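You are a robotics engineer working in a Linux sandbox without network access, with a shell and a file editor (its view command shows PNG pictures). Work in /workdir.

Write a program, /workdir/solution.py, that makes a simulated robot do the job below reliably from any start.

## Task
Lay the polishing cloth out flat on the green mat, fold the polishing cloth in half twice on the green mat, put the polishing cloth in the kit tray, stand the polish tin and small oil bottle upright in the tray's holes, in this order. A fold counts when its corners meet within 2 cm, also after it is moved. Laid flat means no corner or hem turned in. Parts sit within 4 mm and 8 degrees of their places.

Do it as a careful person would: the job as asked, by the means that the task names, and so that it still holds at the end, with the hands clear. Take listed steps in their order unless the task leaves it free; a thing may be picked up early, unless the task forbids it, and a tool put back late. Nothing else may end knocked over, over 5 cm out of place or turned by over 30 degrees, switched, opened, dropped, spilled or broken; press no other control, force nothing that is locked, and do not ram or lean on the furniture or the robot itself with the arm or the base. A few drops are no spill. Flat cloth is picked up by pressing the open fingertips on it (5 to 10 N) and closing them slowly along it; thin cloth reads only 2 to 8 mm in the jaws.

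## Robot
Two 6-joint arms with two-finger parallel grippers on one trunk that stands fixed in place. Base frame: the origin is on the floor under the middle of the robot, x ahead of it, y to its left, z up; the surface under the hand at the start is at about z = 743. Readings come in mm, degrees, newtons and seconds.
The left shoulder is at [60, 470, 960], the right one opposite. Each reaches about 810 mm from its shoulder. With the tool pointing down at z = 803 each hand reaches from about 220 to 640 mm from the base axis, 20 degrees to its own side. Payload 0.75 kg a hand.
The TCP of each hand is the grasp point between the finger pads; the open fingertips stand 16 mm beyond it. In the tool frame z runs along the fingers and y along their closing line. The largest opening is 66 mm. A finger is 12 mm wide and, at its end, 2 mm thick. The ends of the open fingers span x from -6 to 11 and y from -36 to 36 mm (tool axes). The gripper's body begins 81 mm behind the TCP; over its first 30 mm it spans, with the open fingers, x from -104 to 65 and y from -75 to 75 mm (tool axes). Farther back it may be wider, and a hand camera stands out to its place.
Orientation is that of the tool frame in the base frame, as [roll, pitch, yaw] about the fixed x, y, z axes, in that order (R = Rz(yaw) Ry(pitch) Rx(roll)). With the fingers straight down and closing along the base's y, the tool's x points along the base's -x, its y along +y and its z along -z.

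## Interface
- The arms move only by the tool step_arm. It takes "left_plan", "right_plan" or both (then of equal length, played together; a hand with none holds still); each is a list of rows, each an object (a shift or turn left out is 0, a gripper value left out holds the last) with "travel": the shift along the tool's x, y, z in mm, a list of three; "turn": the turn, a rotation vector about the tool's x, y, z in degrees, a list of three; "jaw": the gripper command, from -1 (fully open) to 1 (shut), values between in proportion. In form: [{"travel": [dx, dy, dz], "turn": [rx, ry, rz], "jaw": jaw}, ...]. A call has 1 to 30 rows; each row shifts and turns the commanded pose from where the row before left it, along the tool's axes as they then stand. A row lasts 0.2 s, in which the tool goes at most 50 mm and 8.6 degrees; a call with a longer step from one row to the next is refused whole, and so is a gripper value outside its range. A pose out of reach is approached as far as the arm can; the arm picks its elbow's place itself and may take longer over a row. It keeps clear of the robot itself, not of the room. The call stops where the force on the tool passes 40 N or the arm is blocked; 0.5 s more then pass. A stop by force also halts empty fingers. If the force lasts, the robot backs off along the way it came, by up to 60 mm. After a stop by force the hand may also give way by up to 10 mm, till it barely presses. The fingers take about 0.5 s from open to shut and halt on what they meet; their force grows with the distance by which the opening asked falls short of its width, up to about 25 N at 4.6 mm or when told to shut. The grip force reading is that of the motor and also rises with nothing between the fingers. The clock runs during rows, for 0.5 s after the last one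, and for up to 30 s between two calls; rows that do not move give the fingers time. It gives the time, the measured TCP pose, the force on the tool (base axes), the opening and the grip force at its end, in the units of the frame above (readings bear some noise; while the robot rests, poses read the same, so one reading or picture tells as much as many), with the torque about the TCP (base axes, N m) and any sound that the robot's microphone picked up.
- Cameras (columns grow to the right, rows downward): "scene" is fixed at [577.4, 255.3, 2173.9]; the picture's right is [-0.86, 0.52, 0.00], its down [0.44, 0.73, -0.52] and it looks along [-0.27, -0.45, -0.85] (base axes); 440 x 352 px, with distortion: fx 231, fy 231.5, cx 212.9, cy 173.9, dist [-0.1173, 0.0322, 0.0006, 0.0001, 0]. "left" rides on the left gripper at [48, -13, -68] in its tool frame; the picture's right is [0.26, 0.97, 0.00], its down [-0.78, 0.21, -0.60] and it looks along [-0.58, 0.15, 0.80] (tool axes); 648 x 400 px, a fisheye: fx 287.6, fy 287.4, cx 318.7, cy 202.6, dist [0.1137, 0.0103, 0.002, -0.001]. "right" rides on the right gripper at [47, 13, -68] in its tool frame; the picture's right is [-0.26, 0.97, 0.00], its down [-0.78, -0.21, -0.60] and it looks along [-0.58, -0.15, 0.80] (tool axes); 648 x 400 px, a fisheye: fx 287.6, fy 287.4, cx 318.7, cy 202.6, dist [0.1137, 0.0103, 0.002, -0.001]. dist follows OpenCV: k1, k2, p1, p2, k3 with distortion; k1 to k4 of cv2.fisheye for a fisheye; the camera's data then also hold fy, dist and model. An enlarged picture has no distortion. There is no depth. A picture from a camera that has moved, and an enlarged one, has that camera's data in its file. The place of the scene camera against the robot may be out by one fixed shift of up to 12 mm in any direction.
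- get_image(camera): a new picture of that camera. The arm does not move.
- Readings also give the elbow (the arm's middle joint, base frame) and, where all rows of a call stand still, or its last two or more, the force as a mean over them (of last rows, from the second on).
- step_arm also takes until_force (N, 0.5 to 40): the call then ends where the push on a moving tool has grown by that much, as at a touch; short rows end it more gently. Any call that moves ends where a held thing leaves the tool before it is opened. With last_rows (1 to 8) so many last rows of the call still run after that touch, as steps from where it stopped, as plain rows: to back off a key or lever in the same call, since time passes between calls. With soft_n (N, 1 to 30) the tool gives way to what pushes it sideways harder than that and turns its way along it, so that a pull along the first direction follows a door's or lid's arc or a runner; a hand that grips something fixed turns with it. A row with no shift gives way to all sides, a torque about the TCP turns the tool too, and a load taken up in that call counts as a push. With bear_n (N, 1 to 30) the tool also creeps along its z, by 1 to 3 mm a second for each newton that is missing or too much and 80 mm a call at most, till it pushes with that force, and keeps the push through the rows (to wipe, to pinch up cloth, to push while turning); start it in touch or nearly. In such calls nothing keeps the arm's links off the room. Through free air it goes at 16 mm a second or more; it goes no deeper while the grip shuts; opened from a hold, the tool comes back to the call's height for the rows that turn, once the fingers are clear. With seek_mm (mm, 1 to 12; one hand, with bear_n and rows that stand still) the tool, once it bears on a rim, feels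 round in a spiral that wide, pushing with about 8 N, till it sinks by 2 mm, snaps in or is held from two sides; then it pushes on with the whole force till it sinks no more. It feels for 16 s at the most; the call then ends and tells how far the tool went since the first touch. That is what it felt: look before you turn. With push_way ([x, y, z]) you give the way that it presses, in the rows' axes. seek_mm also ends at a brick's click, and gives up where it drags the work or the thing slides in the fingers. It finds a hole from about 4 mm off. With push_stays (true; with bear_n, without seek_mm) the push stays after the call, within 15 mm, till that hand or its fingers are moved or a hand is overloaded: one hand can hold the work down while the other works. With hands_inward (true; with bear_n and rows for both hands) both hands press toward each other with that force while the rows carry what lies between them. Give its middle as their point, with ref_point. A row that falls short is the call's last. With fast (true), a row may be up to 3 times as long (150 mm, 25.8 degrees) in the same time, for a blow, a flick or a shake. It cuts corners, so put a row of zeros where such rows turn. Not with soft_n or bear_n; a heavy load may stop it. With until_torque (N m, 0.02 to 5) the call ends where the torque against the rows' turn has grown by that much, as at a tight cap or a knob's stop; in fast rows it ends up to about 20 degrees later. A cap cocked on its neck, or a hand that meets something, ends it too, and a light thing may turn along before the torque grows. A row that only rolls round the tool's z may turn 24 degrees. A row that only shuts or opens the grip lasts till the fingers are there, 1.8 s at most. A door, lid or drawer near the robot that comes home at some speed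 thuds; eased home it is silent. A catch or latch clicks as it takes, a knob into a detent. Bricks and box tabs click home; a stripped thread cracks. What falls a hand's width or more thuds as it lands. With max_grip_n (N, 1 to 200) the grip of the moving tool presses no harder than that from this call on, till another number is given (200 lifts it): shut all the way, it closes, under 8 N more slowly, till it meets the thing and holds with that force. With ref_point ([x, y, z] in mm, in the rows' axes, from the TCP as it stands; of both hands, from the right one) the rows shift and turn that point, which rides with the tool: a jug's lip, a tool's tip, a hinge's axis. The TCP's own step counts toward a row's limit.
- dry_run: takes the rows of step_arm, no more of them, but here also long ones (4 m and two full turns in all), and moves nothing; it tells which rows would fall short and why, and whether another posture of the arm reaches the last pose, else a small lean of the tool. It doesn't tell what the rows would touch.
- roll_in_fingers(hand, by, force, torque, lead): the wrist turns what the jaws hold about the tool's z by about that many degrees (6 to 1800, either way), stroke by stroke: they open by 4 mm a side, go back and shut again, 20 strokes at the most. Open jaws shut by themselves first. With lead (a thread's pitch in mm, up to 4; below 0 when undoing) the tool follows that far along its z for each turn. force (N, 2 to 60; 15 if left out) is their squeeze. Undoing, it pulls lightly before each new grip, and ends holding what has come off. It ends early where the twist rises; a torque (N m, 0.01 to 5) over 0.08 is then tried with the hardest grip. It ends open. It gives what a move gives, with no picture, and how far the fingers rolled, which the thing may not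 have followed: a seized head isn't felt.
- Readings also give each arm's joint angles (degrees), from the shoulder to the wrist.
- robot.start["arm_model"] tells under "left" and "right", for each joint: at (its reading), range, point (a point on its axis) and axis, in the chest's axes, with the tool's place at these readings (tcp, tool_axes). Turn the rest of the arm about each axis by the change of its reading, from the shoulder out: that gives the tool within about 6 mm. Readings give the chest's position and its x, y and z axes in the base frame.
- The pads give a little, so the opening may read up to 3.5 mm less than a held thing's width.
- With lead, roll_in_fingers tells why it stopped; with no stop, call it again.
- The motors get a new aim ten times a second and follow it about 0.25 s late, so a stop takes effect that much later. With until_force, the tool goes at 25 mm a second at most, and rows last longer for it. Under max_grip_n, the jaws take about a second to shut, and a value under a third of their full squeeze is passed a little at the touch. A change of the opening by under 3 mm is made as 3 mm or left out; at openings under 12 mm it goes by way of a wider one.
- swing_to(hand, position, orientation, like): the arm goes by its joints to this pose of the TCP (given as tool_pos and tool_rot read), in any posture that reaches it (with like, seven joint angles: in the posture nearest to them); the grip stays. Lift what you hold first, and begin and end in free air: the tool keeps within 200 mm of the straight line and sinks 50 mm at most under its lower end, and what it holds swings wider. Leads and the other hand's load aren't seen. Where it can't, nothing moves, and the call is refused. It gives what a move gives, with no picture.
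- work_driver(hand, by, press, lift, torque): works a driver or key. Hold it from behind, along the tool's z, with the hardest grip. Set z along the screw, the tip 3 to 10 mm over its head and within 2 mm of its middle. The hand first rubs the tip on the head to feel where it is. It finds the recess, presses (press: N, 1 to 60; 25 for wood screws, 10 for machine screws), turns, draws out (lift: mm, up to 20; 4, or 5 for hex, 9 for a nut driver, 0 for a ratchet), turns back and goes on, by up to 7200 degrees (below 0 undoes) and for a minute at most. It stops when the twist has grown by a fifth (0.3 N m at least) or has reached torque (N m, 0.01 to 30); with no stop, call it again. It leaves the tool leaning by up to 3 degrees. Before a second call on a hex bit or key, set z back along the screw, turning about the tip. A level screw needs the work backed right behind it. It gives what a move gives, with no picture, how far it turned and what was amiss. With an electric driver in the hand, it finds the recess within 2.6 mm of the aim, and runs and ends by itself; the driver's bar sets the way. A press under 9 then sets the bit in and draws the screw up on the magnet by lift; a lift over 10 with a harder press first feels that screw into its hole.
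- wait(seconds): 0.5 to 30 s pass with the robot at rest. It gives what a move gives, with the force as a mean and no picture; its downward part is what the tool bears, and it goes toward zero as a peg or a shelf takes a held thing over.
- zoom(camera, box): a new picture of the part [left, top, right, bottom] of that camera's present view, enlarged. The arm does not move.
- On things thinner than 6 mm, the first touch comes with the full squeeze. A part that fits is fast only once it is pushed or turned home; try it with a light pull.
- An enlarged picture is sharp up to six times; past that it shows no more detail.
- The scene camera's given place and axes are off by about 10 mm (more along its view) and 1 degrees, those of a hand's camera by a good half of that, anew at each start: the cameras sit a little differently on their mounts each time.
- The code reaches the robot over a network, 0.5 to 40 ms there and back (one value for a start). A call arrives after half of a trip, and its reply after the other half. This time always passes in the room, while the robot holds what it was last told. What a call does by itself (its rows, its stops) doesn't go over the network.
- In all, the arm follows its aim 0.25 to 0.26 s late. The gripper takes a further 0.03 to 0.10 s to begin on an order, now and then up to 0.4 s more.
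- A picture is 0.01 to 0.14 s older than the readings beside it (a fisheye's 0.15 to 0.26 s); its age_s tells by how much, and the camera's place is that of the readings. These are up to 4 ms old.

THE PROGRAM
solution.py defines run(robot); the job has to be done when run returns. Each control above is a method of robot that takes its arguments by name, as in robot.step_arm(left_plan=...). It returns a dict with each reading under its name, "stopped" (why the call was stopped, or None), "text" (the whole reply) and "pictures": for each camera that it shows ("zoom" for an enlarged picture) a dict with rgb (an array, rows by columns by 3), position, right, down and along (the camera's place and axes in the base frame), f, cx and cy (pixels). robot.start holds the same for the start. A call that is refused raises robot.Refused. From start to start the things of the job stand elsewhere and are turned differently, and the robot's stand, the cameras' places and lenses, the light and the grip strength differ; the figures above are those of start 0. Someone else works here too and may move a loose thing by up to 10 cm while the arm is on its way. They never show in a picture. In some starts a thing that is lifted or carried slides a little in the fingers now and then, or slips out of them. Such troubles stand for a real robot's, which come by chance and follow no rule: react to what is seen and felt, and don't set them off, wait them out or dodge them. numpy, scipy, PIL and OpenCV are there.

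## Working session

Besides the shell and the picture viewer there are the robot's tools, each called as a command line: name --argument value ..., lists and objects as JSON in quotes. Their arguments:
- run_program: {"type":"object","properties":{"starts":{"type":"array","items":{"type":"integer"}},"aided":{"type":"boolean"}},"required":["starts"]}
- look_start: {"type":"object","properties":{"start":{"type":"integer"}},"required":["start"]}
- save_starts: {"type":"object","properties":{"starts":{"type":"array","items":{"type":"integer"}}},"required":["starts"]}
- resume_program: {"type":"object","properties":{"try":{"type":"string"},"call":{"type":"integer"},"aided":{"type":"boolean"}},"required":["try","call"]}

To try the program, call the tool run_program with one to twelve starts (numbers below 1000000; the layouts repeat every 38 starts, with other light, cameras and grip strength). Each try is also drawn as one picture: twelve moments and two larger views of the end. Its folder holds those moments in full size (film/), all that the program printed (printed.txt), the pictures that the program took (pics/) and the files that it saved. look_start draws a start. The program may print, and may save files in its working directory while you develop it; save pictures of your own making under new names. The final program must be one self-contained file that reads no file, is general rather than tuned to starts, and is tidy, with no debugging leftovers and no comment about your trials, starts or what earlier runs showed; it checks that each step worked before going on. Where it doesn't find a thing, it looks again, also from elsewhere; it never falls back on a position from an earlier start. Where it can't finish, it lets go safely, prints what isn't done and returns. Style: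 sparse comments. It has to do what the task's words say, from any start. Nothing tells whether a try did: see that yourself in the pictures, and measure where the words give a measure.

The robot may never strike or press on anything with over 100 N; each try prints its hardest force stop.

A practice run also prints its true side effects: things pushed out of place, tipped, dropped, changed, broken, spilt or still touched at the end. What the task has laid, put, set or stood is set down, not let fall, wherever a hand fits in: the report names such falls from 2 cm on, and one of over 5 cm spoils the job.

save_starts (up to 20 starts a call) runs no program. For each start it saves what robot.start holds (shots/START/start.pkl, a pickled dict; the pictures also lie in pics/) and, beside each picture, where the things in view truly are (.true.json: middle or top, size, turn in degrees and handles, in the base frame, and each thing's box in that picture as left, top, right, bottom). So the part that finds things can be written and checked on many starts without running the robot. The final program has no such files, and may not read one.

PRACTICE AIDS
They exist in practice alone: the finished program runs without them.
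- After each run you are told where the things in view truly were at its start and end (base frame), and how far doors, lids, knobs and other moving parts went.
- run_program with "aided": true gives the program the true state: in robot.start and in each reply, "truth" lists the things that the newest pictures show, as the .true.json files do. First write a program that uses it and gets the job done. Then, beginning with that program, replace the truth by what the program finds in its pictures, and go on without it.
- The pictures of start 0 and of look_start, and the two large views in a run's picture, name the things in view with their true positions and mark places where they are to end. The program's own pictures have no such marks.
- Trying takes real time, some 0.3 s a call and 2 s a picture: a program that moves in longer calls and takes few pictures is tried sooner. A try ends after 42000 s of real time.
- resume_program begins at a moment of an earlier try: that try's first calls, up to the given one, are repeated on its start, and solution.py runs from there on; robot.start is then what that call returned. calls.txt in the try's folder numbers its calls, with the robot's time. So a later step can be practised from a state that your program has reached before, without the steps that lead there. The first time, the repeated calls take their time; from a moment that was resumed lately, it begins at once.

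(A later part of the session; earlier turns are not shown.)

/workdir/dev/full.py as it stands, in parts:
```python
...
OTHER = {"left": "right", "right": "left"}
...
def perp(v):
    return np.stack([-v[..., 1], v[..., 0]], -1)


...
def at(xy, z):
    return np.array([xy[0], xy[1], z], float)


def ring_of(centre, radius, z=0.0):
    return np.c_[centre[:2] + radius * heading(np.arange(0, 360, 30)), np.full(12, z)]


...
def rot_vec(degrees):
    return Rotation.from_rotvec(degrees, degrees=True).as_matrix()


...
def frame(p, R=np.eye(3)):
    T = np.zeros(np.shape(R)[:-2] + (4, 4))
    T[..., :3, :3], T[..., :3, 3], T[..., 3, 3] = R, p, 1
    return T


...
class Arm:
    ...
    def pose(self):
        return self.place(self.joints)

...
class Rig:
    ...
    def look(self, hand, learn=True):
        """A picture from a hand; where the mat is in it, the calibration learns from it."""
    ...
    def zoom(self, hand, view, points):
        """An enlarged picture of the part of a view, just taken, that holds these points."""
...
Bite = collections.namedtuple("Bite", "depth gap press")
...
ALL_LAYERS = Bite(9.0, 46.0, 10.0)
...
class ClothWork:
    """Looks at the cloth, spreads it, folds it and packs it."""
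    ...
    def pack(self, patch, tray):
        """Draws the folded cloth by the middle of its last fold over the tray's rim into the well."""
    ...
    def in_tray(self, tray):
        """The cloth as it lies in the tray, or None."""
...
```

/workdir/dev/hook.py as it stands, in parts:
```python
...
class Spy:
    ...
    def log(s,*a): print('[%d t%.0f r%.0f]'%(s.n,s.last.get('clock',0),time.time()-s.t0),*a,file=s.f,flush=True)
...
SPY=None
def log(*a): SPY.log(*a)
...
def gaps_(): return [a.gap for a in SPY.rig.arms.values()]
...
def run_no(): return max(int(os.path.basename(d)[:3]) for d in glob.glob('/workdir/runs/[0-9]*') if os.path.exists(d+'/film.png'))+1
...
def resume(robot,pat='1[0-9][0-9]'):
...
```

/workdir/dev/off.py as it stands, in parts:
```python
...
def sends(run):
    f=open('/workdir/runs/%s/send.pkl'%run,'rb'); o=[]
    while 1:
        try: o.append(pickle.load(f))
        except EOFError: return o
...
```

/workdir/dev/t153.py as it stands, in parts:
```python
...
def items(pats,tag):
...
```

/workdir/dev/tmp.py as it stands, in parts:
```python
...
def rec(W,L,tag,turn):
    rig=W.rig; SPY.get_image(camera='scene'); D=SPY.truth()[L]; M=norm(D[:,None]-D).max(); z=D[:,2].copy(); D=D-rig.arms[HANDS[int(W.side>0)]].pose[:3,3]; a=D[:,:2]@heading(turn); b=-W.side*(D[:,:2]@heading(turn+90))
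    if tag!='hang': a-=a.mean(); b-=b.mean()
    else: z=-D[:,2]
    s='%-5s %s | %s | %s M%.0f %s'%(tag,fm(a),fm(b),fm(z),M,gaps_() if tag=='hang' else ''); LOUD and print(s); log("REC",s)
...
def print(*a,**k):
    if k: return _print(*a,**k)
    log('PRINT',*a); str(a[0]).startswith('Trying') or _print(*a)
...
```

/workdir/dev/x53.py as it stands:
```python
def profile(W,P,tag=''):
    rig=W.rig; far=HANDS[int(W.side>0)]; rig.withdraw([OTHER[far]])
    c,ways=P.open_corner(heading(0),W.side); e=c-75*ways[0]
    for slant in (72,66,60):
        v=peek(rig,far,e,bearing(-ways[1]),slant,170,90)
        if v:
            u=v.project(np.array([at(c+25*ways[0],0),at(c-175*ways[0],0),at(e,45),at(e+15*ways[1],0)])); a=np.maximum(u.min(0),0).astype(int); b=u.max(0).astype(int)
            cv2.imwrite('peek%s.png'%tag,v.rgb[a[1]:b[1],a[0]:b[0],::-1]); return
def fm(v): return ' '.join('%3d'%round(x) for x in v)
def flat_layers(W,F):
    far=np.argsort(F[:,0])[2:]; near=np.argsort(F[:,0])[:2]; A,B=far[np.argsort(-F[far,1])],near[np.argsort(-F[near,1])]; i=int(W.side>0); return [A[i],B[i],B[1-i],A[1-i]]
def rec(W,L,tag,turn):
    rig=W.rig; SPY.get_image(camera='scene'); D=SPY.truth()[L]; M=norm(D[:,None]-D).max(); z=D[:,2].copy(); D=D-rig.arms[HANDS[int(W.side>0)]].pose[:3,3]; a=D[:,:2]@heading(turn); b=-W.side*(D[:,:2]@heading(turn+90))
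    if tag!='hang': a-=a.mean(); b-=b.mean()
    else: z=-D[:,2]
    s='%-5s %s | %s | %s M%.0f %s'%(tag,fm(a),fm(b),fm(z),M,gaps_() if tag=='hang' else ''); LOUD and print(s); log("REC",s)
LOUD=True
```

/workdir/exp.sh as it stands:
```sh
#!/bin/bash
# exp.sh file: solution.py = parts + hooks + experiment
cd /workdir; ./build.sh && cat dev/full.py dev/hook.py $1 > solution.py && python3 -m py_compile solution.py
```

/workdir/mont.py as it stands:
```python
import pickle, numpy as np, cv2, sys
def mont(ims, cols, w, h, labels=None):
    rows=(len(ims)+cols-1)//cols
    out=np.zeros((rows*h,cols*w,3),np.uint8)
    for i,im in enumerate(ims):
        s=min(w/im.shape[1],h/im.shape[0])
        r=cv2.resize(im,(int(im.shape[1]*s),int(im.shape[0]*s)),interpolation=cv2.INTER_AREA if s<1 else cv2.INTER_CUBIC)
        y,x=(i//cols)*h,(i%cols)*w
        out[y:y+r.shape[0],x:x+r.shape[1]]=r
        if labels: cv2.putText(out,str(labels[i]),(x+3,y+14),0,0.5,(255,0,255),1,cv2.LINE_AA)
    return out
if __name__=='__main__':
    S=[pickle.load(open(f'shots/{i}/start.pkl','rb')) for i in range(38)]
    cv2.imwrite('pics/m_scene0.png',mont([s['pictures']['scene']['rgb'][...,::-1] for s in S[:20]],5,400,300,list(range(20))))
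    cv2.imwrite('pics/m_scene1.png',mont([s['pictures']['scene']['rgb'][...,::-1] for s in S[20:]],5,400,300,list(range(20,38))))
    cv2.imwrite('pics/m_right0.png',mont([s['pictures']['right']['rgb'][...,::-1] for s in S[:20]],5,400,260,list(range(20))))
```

run_program --starts '[100,101,102,103,104,105,106,107,108,109]' --aided true

```text
start 100: the program ran to its end; ended at 831 s after 550 calls; force stops 0; side effects: none; picture: runs/158_start100/film.png
truly, at the start (base frame, mm): polishing cloth middle [360.0, -68.0, 759.0], its own corners [[275.0, -16.0, 755.0], [374.0, -51.0, 744.0], [502.0, -116.0, 744.0], [290.0, -100.0, 748.0]], 24% lying open; green mat top [393.0, -19.0, 743.0], turned -90.0 degrees; kit tray top [314.0, -404.0, 745.0], turned -90.0 degrees; polish tin middle [298.0, 292.0, 754.0], turned -139.0 degrees; small oil bottle middle [473.0, 297.0, 777.0], turned -94.0 degrees; kit tray middle [353.0, -404.0, 755.0], turned -90.0 degrees
truly, at the end (base frame, mm): polishing cloth middle [430.0, -41.0, 746.0], its own corners [[507.0, -208.0, 744.0], [504.0, -202.0, 744.0], [502.0, 126.0, 744.0], [510.0, 119.0, 748.0]], 50% lying open; green mat top [393.0, -19.0, 743.0], turned -90.0 degrees; kit tray top [314.0, -404.0, 745.0], turned -90.0 degrees; polish tin middle [298.0, 292.0, 754.0], turned -139.0 degrees; small oil bottle middle [473.0, 297.0, 777.0], turned -94.0 degrees; kit tray middle [353.0, -404.0, 755.0], turned -90.0 degrees; four-slot shelf middle [383.0, 680.0, 746.0], turned -90.0 degrees; three-slot shelf middle [473.0, 680.0, 746.0], turned -90.0 degrees; teal dowel middle [340.0, -749.0, 783.0], turned -90.0 degrees; teal dowel middle [378.0, -749.0, 783.0], turned -90.0 degrees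; teal dowel middle [302.0, -749.0, 783.0], turned -90.0 degrees; teal dowel middle [416.0, -749.0, 783.0], turned -90.0 degrees; teal dowel middle [454.0, -749.0, 783.0], turned -90.0 degrees
Stopped: enough. Not done: fold the polishing cloth and put it in the tray; stand the polish tin in its hole; stand the small oil bottle in its hole.

start 101: the program ran to its end; ended at 1041 s after 661 calls; force stops 0; side effects: none; picture: runs/158_start101/film.png
truly, at the start (base frame, mm): polishing cloth middle [459.0, 85.0, 756.0], its own corners [[372.0, 138.0, 744.0], [453.0, 63.0, 744.0], [587.0, 59.0, 749.0], [372.0, 69.0, 744.0]], 25% lying open; green mat top [493.0, 81.0, 743.0], turned -90.0 degrees; kit tray top [414.0, -304.0, 745.0], turned -90.0 degrees; polish tin middle [329.0, 388.0, 754.0], turned 165.0 degrees; small oil bottle middle [512.0, 371.0, 777.0], turned 117.0 degrees; kit tray middle [453.0, -304.0, 755.0], turned -90.0 degrees
truly, at the end (base frame, mm): polishing cloth middle [444.0, -54.0, 755.0], its own corners [[540.0, 66.0, 744.0], [409.0, -24.0, 745.0], [312.0, -151.0, 744.0], [483.0, -11.0, 745.0]], 30% lying open; green mat top [493.0, 81.0, 743.0], turned -90.0 degrees; kit tray top [414.0, -304.0, 745.0], turned -90.0 degrees; polish tin middle [329.0, 388.0, 754.0], turned 165.0 degrees; small oil bottle middle [512.0, 371.0, 777.0], turned 117.0 degrees; kit tray middle [453.0, -304.0, 755.0], turned -90.0 degrees; teal dowel middle [402.0, -649.0, 783.0], turned -90.0 degrees; teal dowel middle [440.0, -649.0, 783.0], turned -90.0 degrees; teal dowel middle [478.0, -649.0, 783.0], turned -90.0 degrees; teal dowel middle [516.0, -649.0, 783.0], turned -90.0 degrees; dowel holder middle [478.0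, -649.0, 751.0], turned -90.0 degrees; teal dowel middle [554.0, -649.0, 783.0], turned -90.0 degrees
Stopped: enough. Not done: fold the polishing cloth and put it in the tray; stand the polish tin in its hole; stand the small oil bottle in its hole.

start 102: the program ran to its end; ended at 877 s after 535 calls; force stops 0; side effects: none; picture: runs/158_start102/film.png
truly, at the start (base frame, mm): polishing cloth middle [347.0, 136.0, 759.0], its own corners [[265.0, 191.0, 744.0], [343.0, 139.0, 744.0], [487.0, 90.0, 744.0], [275.0, 114.0, 744.0]], 27% lying open; green mat top [393.0, 131.0, 743.0], turned -90.0 degrees; kit tray top [314.0, -254.0, 745.0], turned -90.0 degrees; polish tin middle [280.0, 436.0, 754.0], turned 155.0 degrees; small oil bottle middle [506.0, 416.0, 777.0], turned 86.0 degrees; kit tray middle [353.0, -254.0, 755.0], turned -90.0 degrees
truly, at the end (base frame, mm): polishing cloth middle [413.0, 86.0, 745.0], its own corners [[261.0, -84.0, 750.0], [581.0, -64.0, 744.0], [566.0, 254.0, 744.0], [259.0, 228.0, 756.0]], 99% lying open; green mat top [393.0, 131.0, 743.0], turned -90.0 degrees; kit tray top [314.0, -254.0, 745.0], turned -90.0 degrees; polish tin middle [280.0, 436.0, 754.0], turned 155.0 degrees; small oil bottle middle [506.0, 416.0, 777.0], turned 86.0 degrees; kit tray middle [353.0, -254.0, 755.0], turned -90.0 degrees; teal dowel middle [340.0, -599.0, 783.0], turned -90.0 degrees; teal dowel middle [378.0, -599.0, 783.0], turned -90.0 degrees; teal dowel middle [302.0, -599.0, 783.0], turned -90.0 degrees; teal dowel middle [416.0, -599.0, 783.0], turned -90.0 degrees; teal dowel middle [454.0, -599.0, 783.0], turned -90.0 degrees; dowel holder middle [378.0, -599.0, 751.0], turned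 -90.0 degrees
Stopped: enough. Not done: fold the polishing cloth and put it in the tray; stand the polish tin in its hole; stand the small oil bottle in its hole.

start 103: the program ran to its end; ended at 834 s after 523 calls; force stops 0; side effects: none; picture: runs/158_start103/film.png
truly, at the start (base frame, mm): polishing cloth middle [451.0, 43.0, 757.0], its own corners [[383.0, 105.0, 744.0], [469.0, 57.0, 744.0], [587.0, 0.0, 744.0], [366.0, -7.0, 744.0]], 29% lying open; green mat top [443.0, 31.0, 743.0], turned -90.0 degrees; kit tray top [364.0, -354.0, 745.0], turned -90.0 degrees; polish tin middle [301.0, 299.0, 754.0], turned -111.0 degrees; small oil bottle middle [554.0, 341.0, 777.0], turned 137.0 degrees; four-slot shelf middle [433.0, 730.0, 746.0], turned -90.0 degrees; three-slot shelf middle [523.0, 730.0, 746.0], turned -90.0 degrees; kit tray middle [403.0, -354.0, 755.0], turned -90.0 degrees; sample fob middle [604.0, 716.0, 760.0], turned -90.0 degrees; sample fob middle [604.0, 669.0, 760.0], turned -90.0 degrees; sample holder middle [628.0, 740.0, 748.0], turned -90.0 degrees; red sample disc middle [652.0, 739.0, 773.0], turned -90.0 degrees; yellow sample disc middle [652.0, 681.0, 773.0], turned -90.0 degrees
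truly, at the end (base frame, mm): polishing cloth middle [404.0, 30.0, 745.0], its own corners [[551.0, 203.0, 751.0], [576.0, -119.0, 744.0], [256.0, -144.0, 751.0], [255.0, 163.0, 765.0]], 98% lying open; green mat top [443.0, 31.0, 743.0], turned -90.0 degrees; kit tray top [364.0, -354.0, 745.0], turned -90.0 degrees; polish tin middle [301.0, 299.0, 754.0], turned -111.0 degrees; small oil bottle middle [554.0, 341.0, 777.0], turned 137.0 degrees; kit tray middle [403.0, -354.0, 755.0], turned -90.0 degrees; teal dowel middle [352.0, -699.0, 783.0], turned -90.0 degrees; teal dowel middle [390.0, -699.0, 783.0], turned -90.0 degrees; teal dowel middle [428.0, -699.0, 783.0], turned -90.0 degrees; teal dowel middle [466.0, -699.0, 783.0], turned -90.0 degrees; dowel holder middle [428.0, -699.0, 751.0], turned -90.0 degrees; teal dowel middle [504.0, -699.0, 783.0], turned -90.0 degrees; four-slot shelf middle [433.0, 730.0, 746.0], turned -90.0 degrees
Stopped: enough. Not done: fold the polishing cloth and put it in the tray; stand the polish tin in its hole; stand the small oil bottle in its hole.

start 104: the program ran to its end; ended at 860 s after 544 calls; force stops 0; side effects: none; picture: runs/158_start104/film.png
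truly, at the start (base frame, mm): polishing cloth middle [496.0, -29.0, 759.0], its own corners [[412.0, 34.0, 744.0], [478.0, -44.0, 744.0], [646.0, -106.0, 744.0], [428.0, -52.0, 744.0]], 27% lying open; green mat top [443.0, -19.0, 743.0], turned -90.0 degrees; kit tray top [364.0, -404.0, 745.0], turned -90.0 degrees; polish tin middle [374.0, 289.0, 754.0], turned -87.0 degrees; small oil bottle middle [513.0, 261.0, 777.0], turned 16.0 degrees; four-slot shelf middle [433.0, 680.0, 746.0], turned -90.0 degrees; three-slot shelf middle [523.0, 680.0, 746.0], turned -90.0 degrees; sample fob middle [604.0, 666.0, 760.0], turned -90.0 degrees; sample fob middle [604.0, 619.0, 760.0], turned -90.0 degrees; sample holder middle [628.0, 690.0, 748.0], turned -90.0 degrees; red sample disc middle [652.0, 689.0, 773.0], turned -90.0 degrees; kit tray middle [403.0, -404.0, 755.0], turned -90.0 degrees; yellow sample disc middle [652.0, 631.0, 773.0], turned -90.0 degrees
truly, at the end (base frame, mm): polishing cloth middle [409.0, -19.0, 745.0], its own corners [[573.0, -180.0, 744.0], [548.0, 121.0, 752.0], [244.0, 139.0, 748.0], [250.0, -181.0, 751.0]], 99% lying open; green mat top [443.0, -19.0, 743.0], turned -90.0 degrees; kit tray top [364.0, -404.0, 745.0], turned -90.0 degrees; polish tin middle [374.0, 289.0, 754.0], turned -87.0 degrees; small oil bottle middle [513.0, 261.0, 777.0], turned 16.0 degrees; kit tray middle [403.0, -404.0, 755.0], turned -90.0 degrees; sample fob middle [604.0, 619.0, 760.0], turned -90.0 degrees; teal dowel middle [352.0, -749.0, 783.0], turned -90.0 degrees; teal dowel middle [390.0, -749.0, 783.0], turned -90.0 degrees; three-slot shelf middle [523.0, 680.0, 746.0], turned -90.0 degrees; teal dowel middle [428.0, -749.0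, 783.0], turned -90.0 degrees
Stopped: enough. Not done: fold the polishing cloth and put it in the tray; stand the polish tin in its hole; stand the small oil bottle in its hole.

start 105: the program ran to its end; ended at 818 s after 522 calls; force stops 0; side effects: none; picture: runs/158_start105/film.png
truly, at the start (base frame, mm): polishing cloth middle [488.0, -33.0, 758.0], its own corners [[445.0, 61.0, 744.0], [465.0, -31.0, 748.0], [577.0, -143.0, 744.0], [419.0, -2.0, 744.0]], 26% lying open; green mat top [493.0, -19.0, 743.0], turned -90.0 degrees; kit tray top [414.0, -404.0, 745.0], turned -90.0 degrees; polish tin middle [315.0, 288.0, 754.0], turned -153.0 degrees; small oil bottle middle [534.0, 256.0, 777.0], turned -5.0 degrees; four-slot shelf middle [483.0, 680.0, 746.0], turned -90.0 degrees; three-slot shelf middle [573.0, 680.0, 746.0], turned -90.0 degrees; sample fob middle [654.0, 666.0, 760.0], turned -90.0 degrees; sample fob middle [654.0, 619.0, 760.0], turned -90.0 degrees; kit tray middle [453.0, -404.0, 755.0], turned -90.0 degrees; sample holder middle [678.0, 690.0, 748.0], turned -90.0 degrees; red sample disc middle [702.0, 689.0, 773.0], turned -90.0 degrees
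truly, at the end (base frame, mm): polishing cloth middle [409.0, -24.0, 746.0], its own corners [[518.0, 174.0, 749.0], [343.0, 71.0, 747.0], [291.0, -211.0, 755.0], [596.0, -142.0, 744.0]], 86% lying open; green mat top [493.0, -19.0, 743.0], turned -90.0 degrees; kit tray top [414.0, -404.0, 745.0], turned -90.0 degrees; polish tin middle [315.0, 288.0, 754.0], turned -153.0 degrees; small oil bottle middle [534.0, 256.0, 777.0], turned -5.0 degrees; kit tray middle [453.0, -404.0, 755.0], turned -90.0 degrees; four-slot shelf middle [483.0, 680.0, 746.0], turned -90.0 degrees; teal dowel middle [402.0, -749.0, 783.0], turned -90.0 degrees; teal dowel middle [440.0, -749.0, 783.0], turned -90.0 degrees; teal dowel middle [478.0, -749.0, 783.0], turned -90.0 degrees
Stopped: enough. Not done: fold the polishing cloth and put it in the tray; stand the polish tin in its hole; stand the small oil bottle in its hole.

start 106: the program ran to its end; ended at 837 s after 524 calls; force stops 0; side effects: none; picture: runs/158_start106/film.png
truly, at the start (base frame, mm): polishing cloth middle [395.0, 79.0, 758.0], its own corners [[317.0, 141.0, 744.0], [415.0, 73.0, 744.0], [526.0, -31.0, 744.0], [330.0, 105.0, 745.0]], 27% lying open; green mat top [393.0, 81.0, 743.0], turned -90.0 degrees; kit tray top [314.0, -304.0, 745.0], turned -90.0 degrees; polish tin middle [248.0, 372.0, 754.0], turned 167.0 degrees; small oil bottle middle [528.0, 380.0, 777.0], turned -32.0 degrees; kit tray middle [353.0, -304.0, 755.0], turned -90.0 degrees
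truly, at the end (base frame, mm): polishing cloth middle [435.0, 41.0, 746.0], its own corners [[507.0, 213.0, 746.0], [505.0, 201.0, 744.0], [503.0, -124.0, 745.0], [524.0, -110.0, 751.0]], 52% lying open; green mat top [393.0, 81.0, 743.0], turned -90.0 degrees; kit tray top [314.0, -304.0, 745.0], turned -90.0 degrees; polish tin middle [248.0, 372.0, 754.0], turned 167.0 degrees; small oil bottle middle [528.0, 380.0, 777.0], turned -32.0 degrees; kit tray middle [353.0, -304.0, 755.0], turned -90.0 degrees; teal dowel middle [340.0, -649.0, 783.0], turned -90.0 degrees; teal dowel middle [378.0, -649.0, 783.0], turned -90.0 degrees; teal dowel middle [302.0, -649.0, 783.0], turned -90.0 degrees; teal dowel middle [416.0, -649.0, 783.0], turned -90.0 degrees; teal dowel middle [454.0, -649.0, 783.0], turned -90.0 degrees; dowel holder middle [378.0, -649.0, 751.0], turned -90.0 degrees
Stopped: enough. Not done: fold the polishing cloth and put it in the tray; stand the polish tin in its hole; stand the small oil bottle in its hole.

start 107: the program ran to its end; ended at 921 s after 571 calls; force stops 0; side effects: none; picture: runs/158_start107/film.png
truly, at the start (base frame, mm): polishing cloth middle [388.0, 64.0, 757.0], its own corners [[302.0, 118.0, 744.0], [391.0, 34.0, 744.0], [508.0, 48.0, 744.0], [310.0, 73.0, 749.0]], 25% lying open; green mat top [393.0, 81.0, 743.0], turned -90.0 degrees; kit tray top [314.0, -304.0, 745.0], turned -90.0 degrees; polish tin middle [261.0, 387.0, 754.0], turned 79.0 degrees; small oil bottle middle [393.0, 389.0, 777.0], turned -35.0 degrees; kit tray middle [353.0, -304.0, 755.0], turned -90.0 degrees
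truly, at the end (base frame, mm): polishing cloth middle [459.0, -42.0, 750.0], its own corners [[490.0, -19.0, 745.0], [561.0, -65.0, 744.0], [563.0, -83.0, 748.0], [484.0, -26.0, 745.0]], 26% lying open; green mat top [393.0, 81.0, 743.0], turned -90.0 degrees; kit tray top [314.0, -304.0, 745.0], turned -90.0 degrees; polish tin middle [261.0, 387.0, 754.0], turned 79.0 degrees; small oil bottle middle [393.0, 389.0, 777.0], turned -35.0 degrees; kit tray middle [353.0, -304.0, 755.0], turned -90.0 degrees; teal dowel middle [340.0, -649.0, 783.0], turned -90.0 degrees; teal dowel middle [378.0, -649.0, 783.0], turned -90.0 degrees; teal dowel middle [302.0, -649.0, 783.0], turned -90.0 degrees; teal dowel middle [416.0, -649.0, 783.0], turned -90.0 degrees; teal dowel middle [454.0, -649.0, 783.0], turned -90.0 degrees; dowel holder middle [378.0, -649.0, 751.0], turned -90.0 degrees
Stopped: enough. Not done: fold the polishing cloth and put it in the tray; stand the polish tin in its hole; stand the small oil bottle in its hole.

start 108: the program ran to its end; ended at 847 s after 531 calls; force stops 0; side effects: none; picture: runs/158_start108/film.png
truly, at the start (base frame, mm): polishing cloth middle [403.0, -99.0, 760.0], its own corners [[343.0, -1.0, 744.0], [404.0, -106.0, 744.0], [512.0, -203.0, 744.0], [332.0, -82.0, 746.0]], 25% lying open; green mat top [443.0, -69.0, 743.0], turned -90.0 degrees; kit tray top [364.0, -454.0, 745.0], turned -90.0 degrees; polish tin middle [337.0, 231.0, 754.0], turned 9.0 degrees; small oil bottle middle [486.0, 226.0, 777.0], turned -149.0 degrees; kit tray middle [403.0, -454.0, 755.0], turned -90.0 degrees
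truly, at the end (base frame, mm): polishing cloth middle [419.0, 21.0, 749.0], its own corners [[395.0, 70.0, 773.0], [258.0, -109.0, 757.0], [536.0, -144.0, 747.0], [517.0, 72.0, 752.0]], 75% lying open; green mat top [443.0, -69.0, 743.0], turned -90.0 degrees; kit tray top [364.0, -454.0, 745.0], turned -90.0 degrees; polish tin middle [337.0, 231.0, 754.0], turned 9.0 degrees; small oil bottle middle [486.0, 226.0, 777.0], turned -149.0 degrees; kit tray middle [403.0, -454.0, 755.0], turned -90.0 degrees; sample fob middle [604.0, 569.0, 760.0], turned -90.0 degrees; yellow sample disc middle [652.0, 581.0, 773.0], turned -90.0 degrees
Stopped: enough. Not done: fold the polishing cloth and put it in the tray; stand the polish tin in its hole; stand the small oil bottle in its hole.

start 109: the program ran to its end; ended at 911 s after 598 calls; force stops 0; side effects: none; picture: runs/158_start109/film.png
truly, at the start (base frame, mm): polishing cloth middle [529.0, -24.0, 760.0], its own corners [[473.0, 58.0, 744.0], [532.0, -32.0, 744.0], [652.0, -108.0, 744.0], [449.0, -8.0, 744.0]], 22% lying open; green mat top [493.0, -19.0, 743.0], turned -90.0 degrees; kit tray top [414.0, -404.0, 745.0], turned -90.0 degrees; polish tin middle [364.0, 288.0, 754.0], turned 152.0 degrees; small oil bottle middle [664.0, 299.0, 777.0], turned 10.0 degrees; four-slot shelf middle [483.0, 680.0, 746.0], turned -90.0 degrees; kit tray middle [453.0, -404.0, 755.0], turned -90.0 degrees; three-slot shelf middle [573.0, 680.0, 746.0], turned -90.0 degrees; sample fob middle [654.0, 666.0, 760.0], turned -90.0 degrees; sample fob middle [654.0, 619.0, 760.0], turned -90.0 degrees
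truly, at the end (base frame, mm): polishing cloth middle [422.0, -128.0, 752.0], its own corners [[341.0, -121.0, 752.0], [473.0, -15.0, 744.0], [507.0, -21.0, 744.0], [453.0, -24.0, 749.0]], 29% lying open; green mat top [493.0, -19.0, 743.0], turned -90.0 degrees; kit tray top [414.0, -404.0, 745.0], turned -90.0 degrees; polish tin middle [364.0, 288.0, 754.0], turned 152.0 degrees; small oil bottle middle [664.0, 299.0, 777.0], turned 10.0 degrees; kit tray middle [453.0, -404.0, 755.0], turned -90.0 degrees; four-slot shelf middle [483.0, 680.0, 746.0], turned -90.0 degrees; teal dowel middle [402.0, -749.0, 783.0], turned -90.0 degrees; teal dowel middle [440.0, -749.0, 783.0], turned -90.0 degrees; teal dowel middle [478.0, -749.0, 783.0], turned -90.0 degrees
Stopped: enough. Not done: fold the polishing cloth and put it in the tray; stand the polish tin in its hole; stand the small oil bottle in its hole.
```

```bash
cd /workdir/dev; python3 t157.py 158
```

```text
158_100 flat@152 n1 u0.66 S10 (0.58 V10)@177 P[-10 1 7 3|3 2 -6 1|2 13]M19 (0.87 V15)@213 g46 T[-5 3 8 -6|2 2 -7 2|4 17]M21 (1.37 V23)@252 
   flat@519 n4 u1.09 S11 (1.52 V20)@544 
   <Stopped: enough. Not done:@549> END@550 t831 r1862
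158_101 <the cloth slipped, or an a@156> flat@261 n4 u0.69 S8 (0.82 V14)@290 P[-6 1 3 3|0 -1 0 0|8 15]M16 (0.91 V15)@327 g46 T[-3 3 6 -7|-1 -1 -1 3|10 17]M16 (1.16 V20)@358 
   <no clear way for the arms@465> flat@536 n2 u0.78 S5 (0.90 V15)@561 P[-4 -1 3 2|-5 1 -1 5|6 12]M16 (0.81 V14)@595 g36 T[-2 3 6 -6|-3 -4 -5 12|10 12]M21 (1.39 V24)@626 
   <Stopped: enough. Not done:@659> END@660 t1041 r2471
158_102 flat@115 n1 u0.49 S4 (0.57 V10)@140 P[-8 2 4 2|0 -1 -2 4|1 8]M13 (0.62 V11)@174 g36 T[-2 4 6 -8|-2 -2 -5 10|4 9]M21 (1.99 V25)@205 
   flat@348 n2 u1.03 S14 (1.64 V28)@377 
   <Stopped: enough. Not done:@534> END@535 t877 r1933
158_103 <the cloth slipped, or an a@64> flat@151 n2 u0.46 S3 (0.66 V6)@176 P[-12 6 8 -3|9 -4 -3 -2|3 7]M23 (1.42 V24)@207 
   <the cloth slipped, or an a@255> <no clear way for the arms@457> flat@469 n5 u0.98 S9 (1.04 V18)@494 
   <Stopped: enough. Not done:@522> END@523 t834 r2161
158_104 flat@246 n3 u0.82 S7 (0.83 V11)@275 P[-9 2 8 0|2 0 -8 5|5 8]M20 (1.50 V26)@310 
   <Stopped: enough. Not done:@543> END@544 t860 r1893
158_105 <the cloth slipped, or an a@67> flat@221 n4 u0.86 S9 (1.12 V19)@246 
   flat@333 n1 u0.96 S9 (1.21 V21)@362 
   <Stopped: enough. Not done:@521> END@522 t818 r1836
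158_106 flat@195 n2 u0.50 S7 (0.54 V9)@220 P[-24 12 11 2|13 -7 -8 3|3 2]M41 (2.51 V43)@259 
   flat@489 n4 u1.07 S25 (2.02 V29)@518 
   <Stopped: enough. Not done:@523> END@524 t837 r1774
158_107 <the cloth slipped, or an a@165> flat@229 n3 u0.82 S12 (1.06 V17)@254 
   flat@505 n6 u0.73 S7 (0.76 V13)@534 P[-42 -46 48 40|16 7 -19 -3|5 1]M97 (2.23 V38)@565 
   <Stopped: enough. Not done:@570> END@571 t921 r2061
158_108 flat@156 n2 u0.61 S11 (1.13 V11)@181 
   flat@315 n3 u0.79 S4 (0.69 V5)@340 P[-12 8 9 -5|5 -4 -8 7|1 9]M26 (1.62 V28)@378 
   <Stopped: enough. Not done:@530> END@531 t848 r1974
158_109 flat@153 n1 u0.55 S2 (0.64 V9)@178 P[-10 2 7 0|0 -2 -3 5|6 5]M18 (0.89 V15)@218 g46 T[-3 4 7 -8|-1 -1 -4 6|9 7]M18 (1.18 V20)@250 
   flat@472 n3 u0.67 S6 (0.95 V16)@501 P[-7 3 6 -2|2 0 -3 1|7 5]M15 (0.94 V16)@536 g36 T[-9 2 6 2|4 0 -4 0|7 7]M17 (1.38 V24)@575 
   <Stopped: enough. Not done:@597> END@598 t911 r2097
```

```bash
cd /workdir/dev; cat > t159.py <<'E'
from off import *
import re
for run in sys.argv[1:]:
  for f in sorted(glob.glob('../runs/%s*/log.txt'%run)):
    name=f.split('/')[2]; S=sends(name); a=None; side=None
    for l in open(f):
        m=re.match(r'\[(\d+) t\d+ r\d+\] (\w+) ?(.*)',l)
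        if not m: continue
        if m[2]=='CHECKPOINT' and m[3]=='strip' or m[2]=='RESUMED': a=int(m[1])
        if m[2]=='REC' and m[3].startswith(('packet','end')) and a:
            Q=[d for d in S if a<d['n']<=int(m[1]) and {'scoop','deepen','scoop2','carry'}&set(d['by'])]
            far=max(Q[:2],key=lambda d:d['T'][0,3])['h']; o=[]
            for h in(far,OTHER[far]):
                q=[d for d in Q if d['h']==h]
                o.append('F%2.0f '%q[0]['F'][2]+' '.join('%.1f%s'%(d['gap'],'*'*bool(d['stop']))+('(%+.0f)'%(d['P']-d['T'])[2,3] if d['by'][-2]=='jaws' and i>3 else '') for i,d in enumerate(q) if d['gap']<20))
            print(name[-3:],m[3][7:23],m[3].split()[-1],'|',' | '.join(o)); a=None
E
python3 t159.py 158 154
```

```text
100 -10   1   7   3  M19 | F21 3.1 3.1 3.1 5.1(-2) 5.1 5.1 4.7 5.1 | F21 2.7 2.7 2.7 5.1(+1) 5.1 5.1 4.7 4.7
101  -6   1   3   3  M16 | F23 3.7 3.7 3.7 5.3(-4) 5.3 5.1 5.2* 5.2 5.2 | F21 4.1 4.1 4.1 5.3(-1) 5.3 5.3 5.2* 5.0 5.0
101  -4  -1   3   2  M16 | F24 4.0 4.0 4.0 5.2(-3) 5.2 5.1 5.1 5.1 | F18 3.9 3.7 3.7 4.7(-1) 4.6 4.6 4.3 4.4
102  -8   2   4   2  M13 | F21 3.9 3.9 3.9 5.1(-1) 5.1 5.1 5.1 5.1 | F18 3.9 3.9 3.9 5.1(-1) 5.1 5.1 4.7 4.7
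103 -12   6   8  -3  M23 | F23 1.4 1.4 1.4 4.9(-1) 4.8 4.7 4.7 3.2 | F21 3.8 3.8 3.8 3.4(-0) 3.8 5.0 4.8 4.9
104  -9   2   8   0  M20 | F23 3.2 3.2 3.2 5.2(+1) 5.0 4.8 4.8 5.0 | F20 3.2 3.2 3.2 5.0(+0) 5.0 5.0 4.8 4.8
106 -24  12  11   2  M41 | F22 2.1 2.0 2.0 7.5*(+3) 7.5 4.5* 4.5 4.4 4.5 | F20 3.1 1.8 1.8 4.8*(-0) 4.8 4.8* 4.8 4.8 4.8
107 -42 -46  48  40  M97 | F25 5.0 1.7 1.7 3.6(-0) 3.6 3.6 3.6 3.6 | F18 5.0 1.7 1.7 4.6(+0) 4.0 4.0 4.0 4.3
108 -12   8   9  -5  M26 | F23 3.9 2.2 2.2 5.0(-0) 5.0 4.8 4.8* 4.8 5.0 | F20 2.8 2.8 2.8 5.0(+0) 5.0 5.0 4.5* 4.5 4.5
109 -10   2   7   0  M18 | F23 3.8 3.8 3.8 5.1(-1) 4.5* 4.5 4.8 4.5* 4.8 | F20 4.2 4.2 4.2 4.8(+0) 4.8* 4.8 4.5 4.5* 4.5
109  -7   3   6  -2  M15 | F20 3.5 3.5 3.5 5.1(-0) 5.1 4.8 4.8 4.8 | F22 2.9 2.6 2.6 4.5(-2) 4.5 4.5 4.5 4.5
t41 -5   0   7  -2 | M14 | F22 4.0 3.6 3.6 4.7(-0) 4.7 4.7 4.7 4.7 | F19 3.6 3.6 3.6 3.2(+1) 3.6 5.0 4.7 5.0
```

```bash
cd /workdir; cat > dev/e55.py <<'E'
def pack_rec(W,P,tray,roll=0):
    f=W.folds[1]; _p,_r=W.pinch,W.release
    def p(poses,edges,ways,bite):
        poses={h:frame(T[:3,3]+[0,0,bite.gap/2*np.sin(np.radians(roll))],rot_vec(at(-roll*perp(ways[h][0]),0))@T[:3,:3]) for h,T in poses.items()}
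        _p(poses,edges,ways,bite); rec(W,W.L,'lift',f.turn); print(gaps_()); h='right'; W.rig.zoom(h,W.rig.look(h,False),ring_of(W.arms[h].pose[:3,3],45,15))
    def r(*a): _r(*a); rec(W,W.L,'tray',90)
    W.pinch,W.release=p,r
    try: W.pack(P,tray)
    finally: del W.pinch,W.release
PLAN={159:((3,36,7),10),160:((9,46,7),10)}
@guarded
def run(robot):
    global SNAP,ALL_LAYERS
    SNAP=False; V=PLAN[run_no()]; print(V)
    rig=resume(robot); W=ClothWork(rig); W.L=SPY.extra['L']; P=SPY.extra['P']; f=W.folds[1]; tray=SPY.extra['tray']
    rec(W,W.L,'end',f.turn); ALL_LAYERS=Bite(*V[0])
    pack_rec(W,P,tray,*V[1:]); W.in_tray(tray)
E
cat dev/x53.py dev/e55.py > dev/tmp.py; ./exp.sh dev/tmp.py
```

```text
(no output)
```

resume_program --try "158_start102" --call 174 --aided true

```text
start 102: the program ran to its end; ended at 322 s after 25 calls; force stops 0; side effects: none; picture: runs/159_start102/film.png
truly, at the start (base frame, mm): polishing cloth middle [347.0, 136.0, 759.0], its own corners [[265.0, 191.0, 744.0], [343.0, 139.0, 744.0], [487.0, 90.0, 744.0], [275.0, 114.0, 744.0]], 27% lying open; green mat top [393.0, 131.0, 743.0], turned -90.0 degrees; kit tray top [314.0, -254.0, 745.0], turned -90.0 degrees; polish tin middle [280.0, 436.0, 754.0], turned 155.0 degrees; small oil bottle middle [506.0, 416.0, 777.0], turned 86.0 degrees; kit tray middle [353.0, -254.0, 755.0], turned -90.0 degrees
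truly, at the end (base frame, mm): polishing cloth middle [318.0, -245.0, 749.0], its own corners [[239.0, -163.0, 753.0], [241.0, -175.0, 746.0], [242.0, -166.0, 746.0], [242.0, -163.0, 746.0]], 26% lying open; green mat top [393.0, 131.0, 743.0], turned -90.0 degrees; kit tray top [314.0, -254.0, 745.0], turned -90.0 degrees; polish tin middle [280.0, 436.0, 754.0], turned 155.0 degrees; small oil bottle middle [506.0, 416.0, 777.0], turned 86.0 degrees; kit tray middle [353.0, -254.0, 755.0], turned -90.0 degrees; teal dowel middle [302.0, -599.0, 783.0], turned -90.0 degrees; teal dowel middle [340.0, -599.0, 783.0], turned -90.0 degrees; teal dowel middle [378.0, -599.0, 783.0], turned -90.0 degrees; teal dowel middle [416.0, -599.0, 783.0], turned -90.0 degrees; dowel holder middle [378.0, -599.0, 751.0], turned -90.0 degrees; teal dowel middle [454.0, -599.0, 783.0], turned -90.0 degrees
((3, 36, 7), 10)
end    -8   2   4   2 |   0  -1  -2   4 |   1   1   1   8 M13 
lift   -7   2   4   1 |   0  -1  -3   4 |   1   1   2   8 M11 
[65.9, 4.7]
tray   -8   1   4   4 |   0  -1  -1   2 |   3   3   3  10 M14
```

resume_program --try "158_start102" --call 174 --aided true

```text
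start 102: the program ran to its end; ended at 322 s after 25 calls; force stops 0; side effects: none; picture: runs/160_start102/film.png
truly, at the start (base frame, mm): polishing cloth middle [347.0, 136.0, 759.0], its own corners [[265.0, 191.0, 744.0], [343.0, 139.0, 744.0], [487.0, 90.0, 744.0], [275.0, 114.0, 744.0]], 27% lying open; green mat top [393.0, 131.0, 743.0], turned -90.0 degrees; kit tray top [314.0, -254.0, 745.0], turned -90.0 degrees; polish tin middle [280.0, 436.0, 754.0], turned 155.0 degrees; small oil bottle middle [506.0, 416.0, 777.0], turned 86.0 degrees; kit tray middle [353.0, -254.0, 755.0], turned -90.0 degrees
truly, at the end (base frame, mm): polishing cloth middle [315.0, -253.0, 749.0], its own corners [[231.0, -177.0, 753.0], [234.0, -185.0, 746.0], [233.0, -178.0, 746.0], [234.0, -176.0, 747.0]], 26% lying open; green mat top [393.0, 131.0, 743.0], turned -90.0 degrees; kit tray top [314.0, -254.0, 745.0], turned -90.0 degrees; polish tin middle [280.0, 436.0, 754.0], turned 155.0 degrees; small oil bottle middle [506.0, 416.0, 777.0], turned 86.0 degrees; kit tray middle [353.0, -254.0, 755.0], turned -90.0 degrees; teal dowel middle [302.0, -599.0, 783.0], turned -90.0 degrees; teal dowel middle [340.0, -599.0, 783.0], turned -90.0 degrees; teal dowel middle [378.0, -599.0, 783.0], turned -90.0 degrees; teal dowel middle [416.0, -599.0, 783.0], turned -90.0 degrees; dowel holder middle [378.0, -599.0, 751.0], turned -90.0 degrees; teal dowel middle [454.0, -599.0, 783.0], turned -90.0 degrees
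((9, 46, 7), 10)
end    -8   2   4   2 |   0  -1  -2   4 |   1   1   1   8 M13 
lift   -7   2   4   1 |   0  -1  -3   4 |   1   1   2   8 M11 
[65.9, 3.1]
tray   -6   1   3   2 |  -1   0  -1   2 |   3   3   4  10 M11
```

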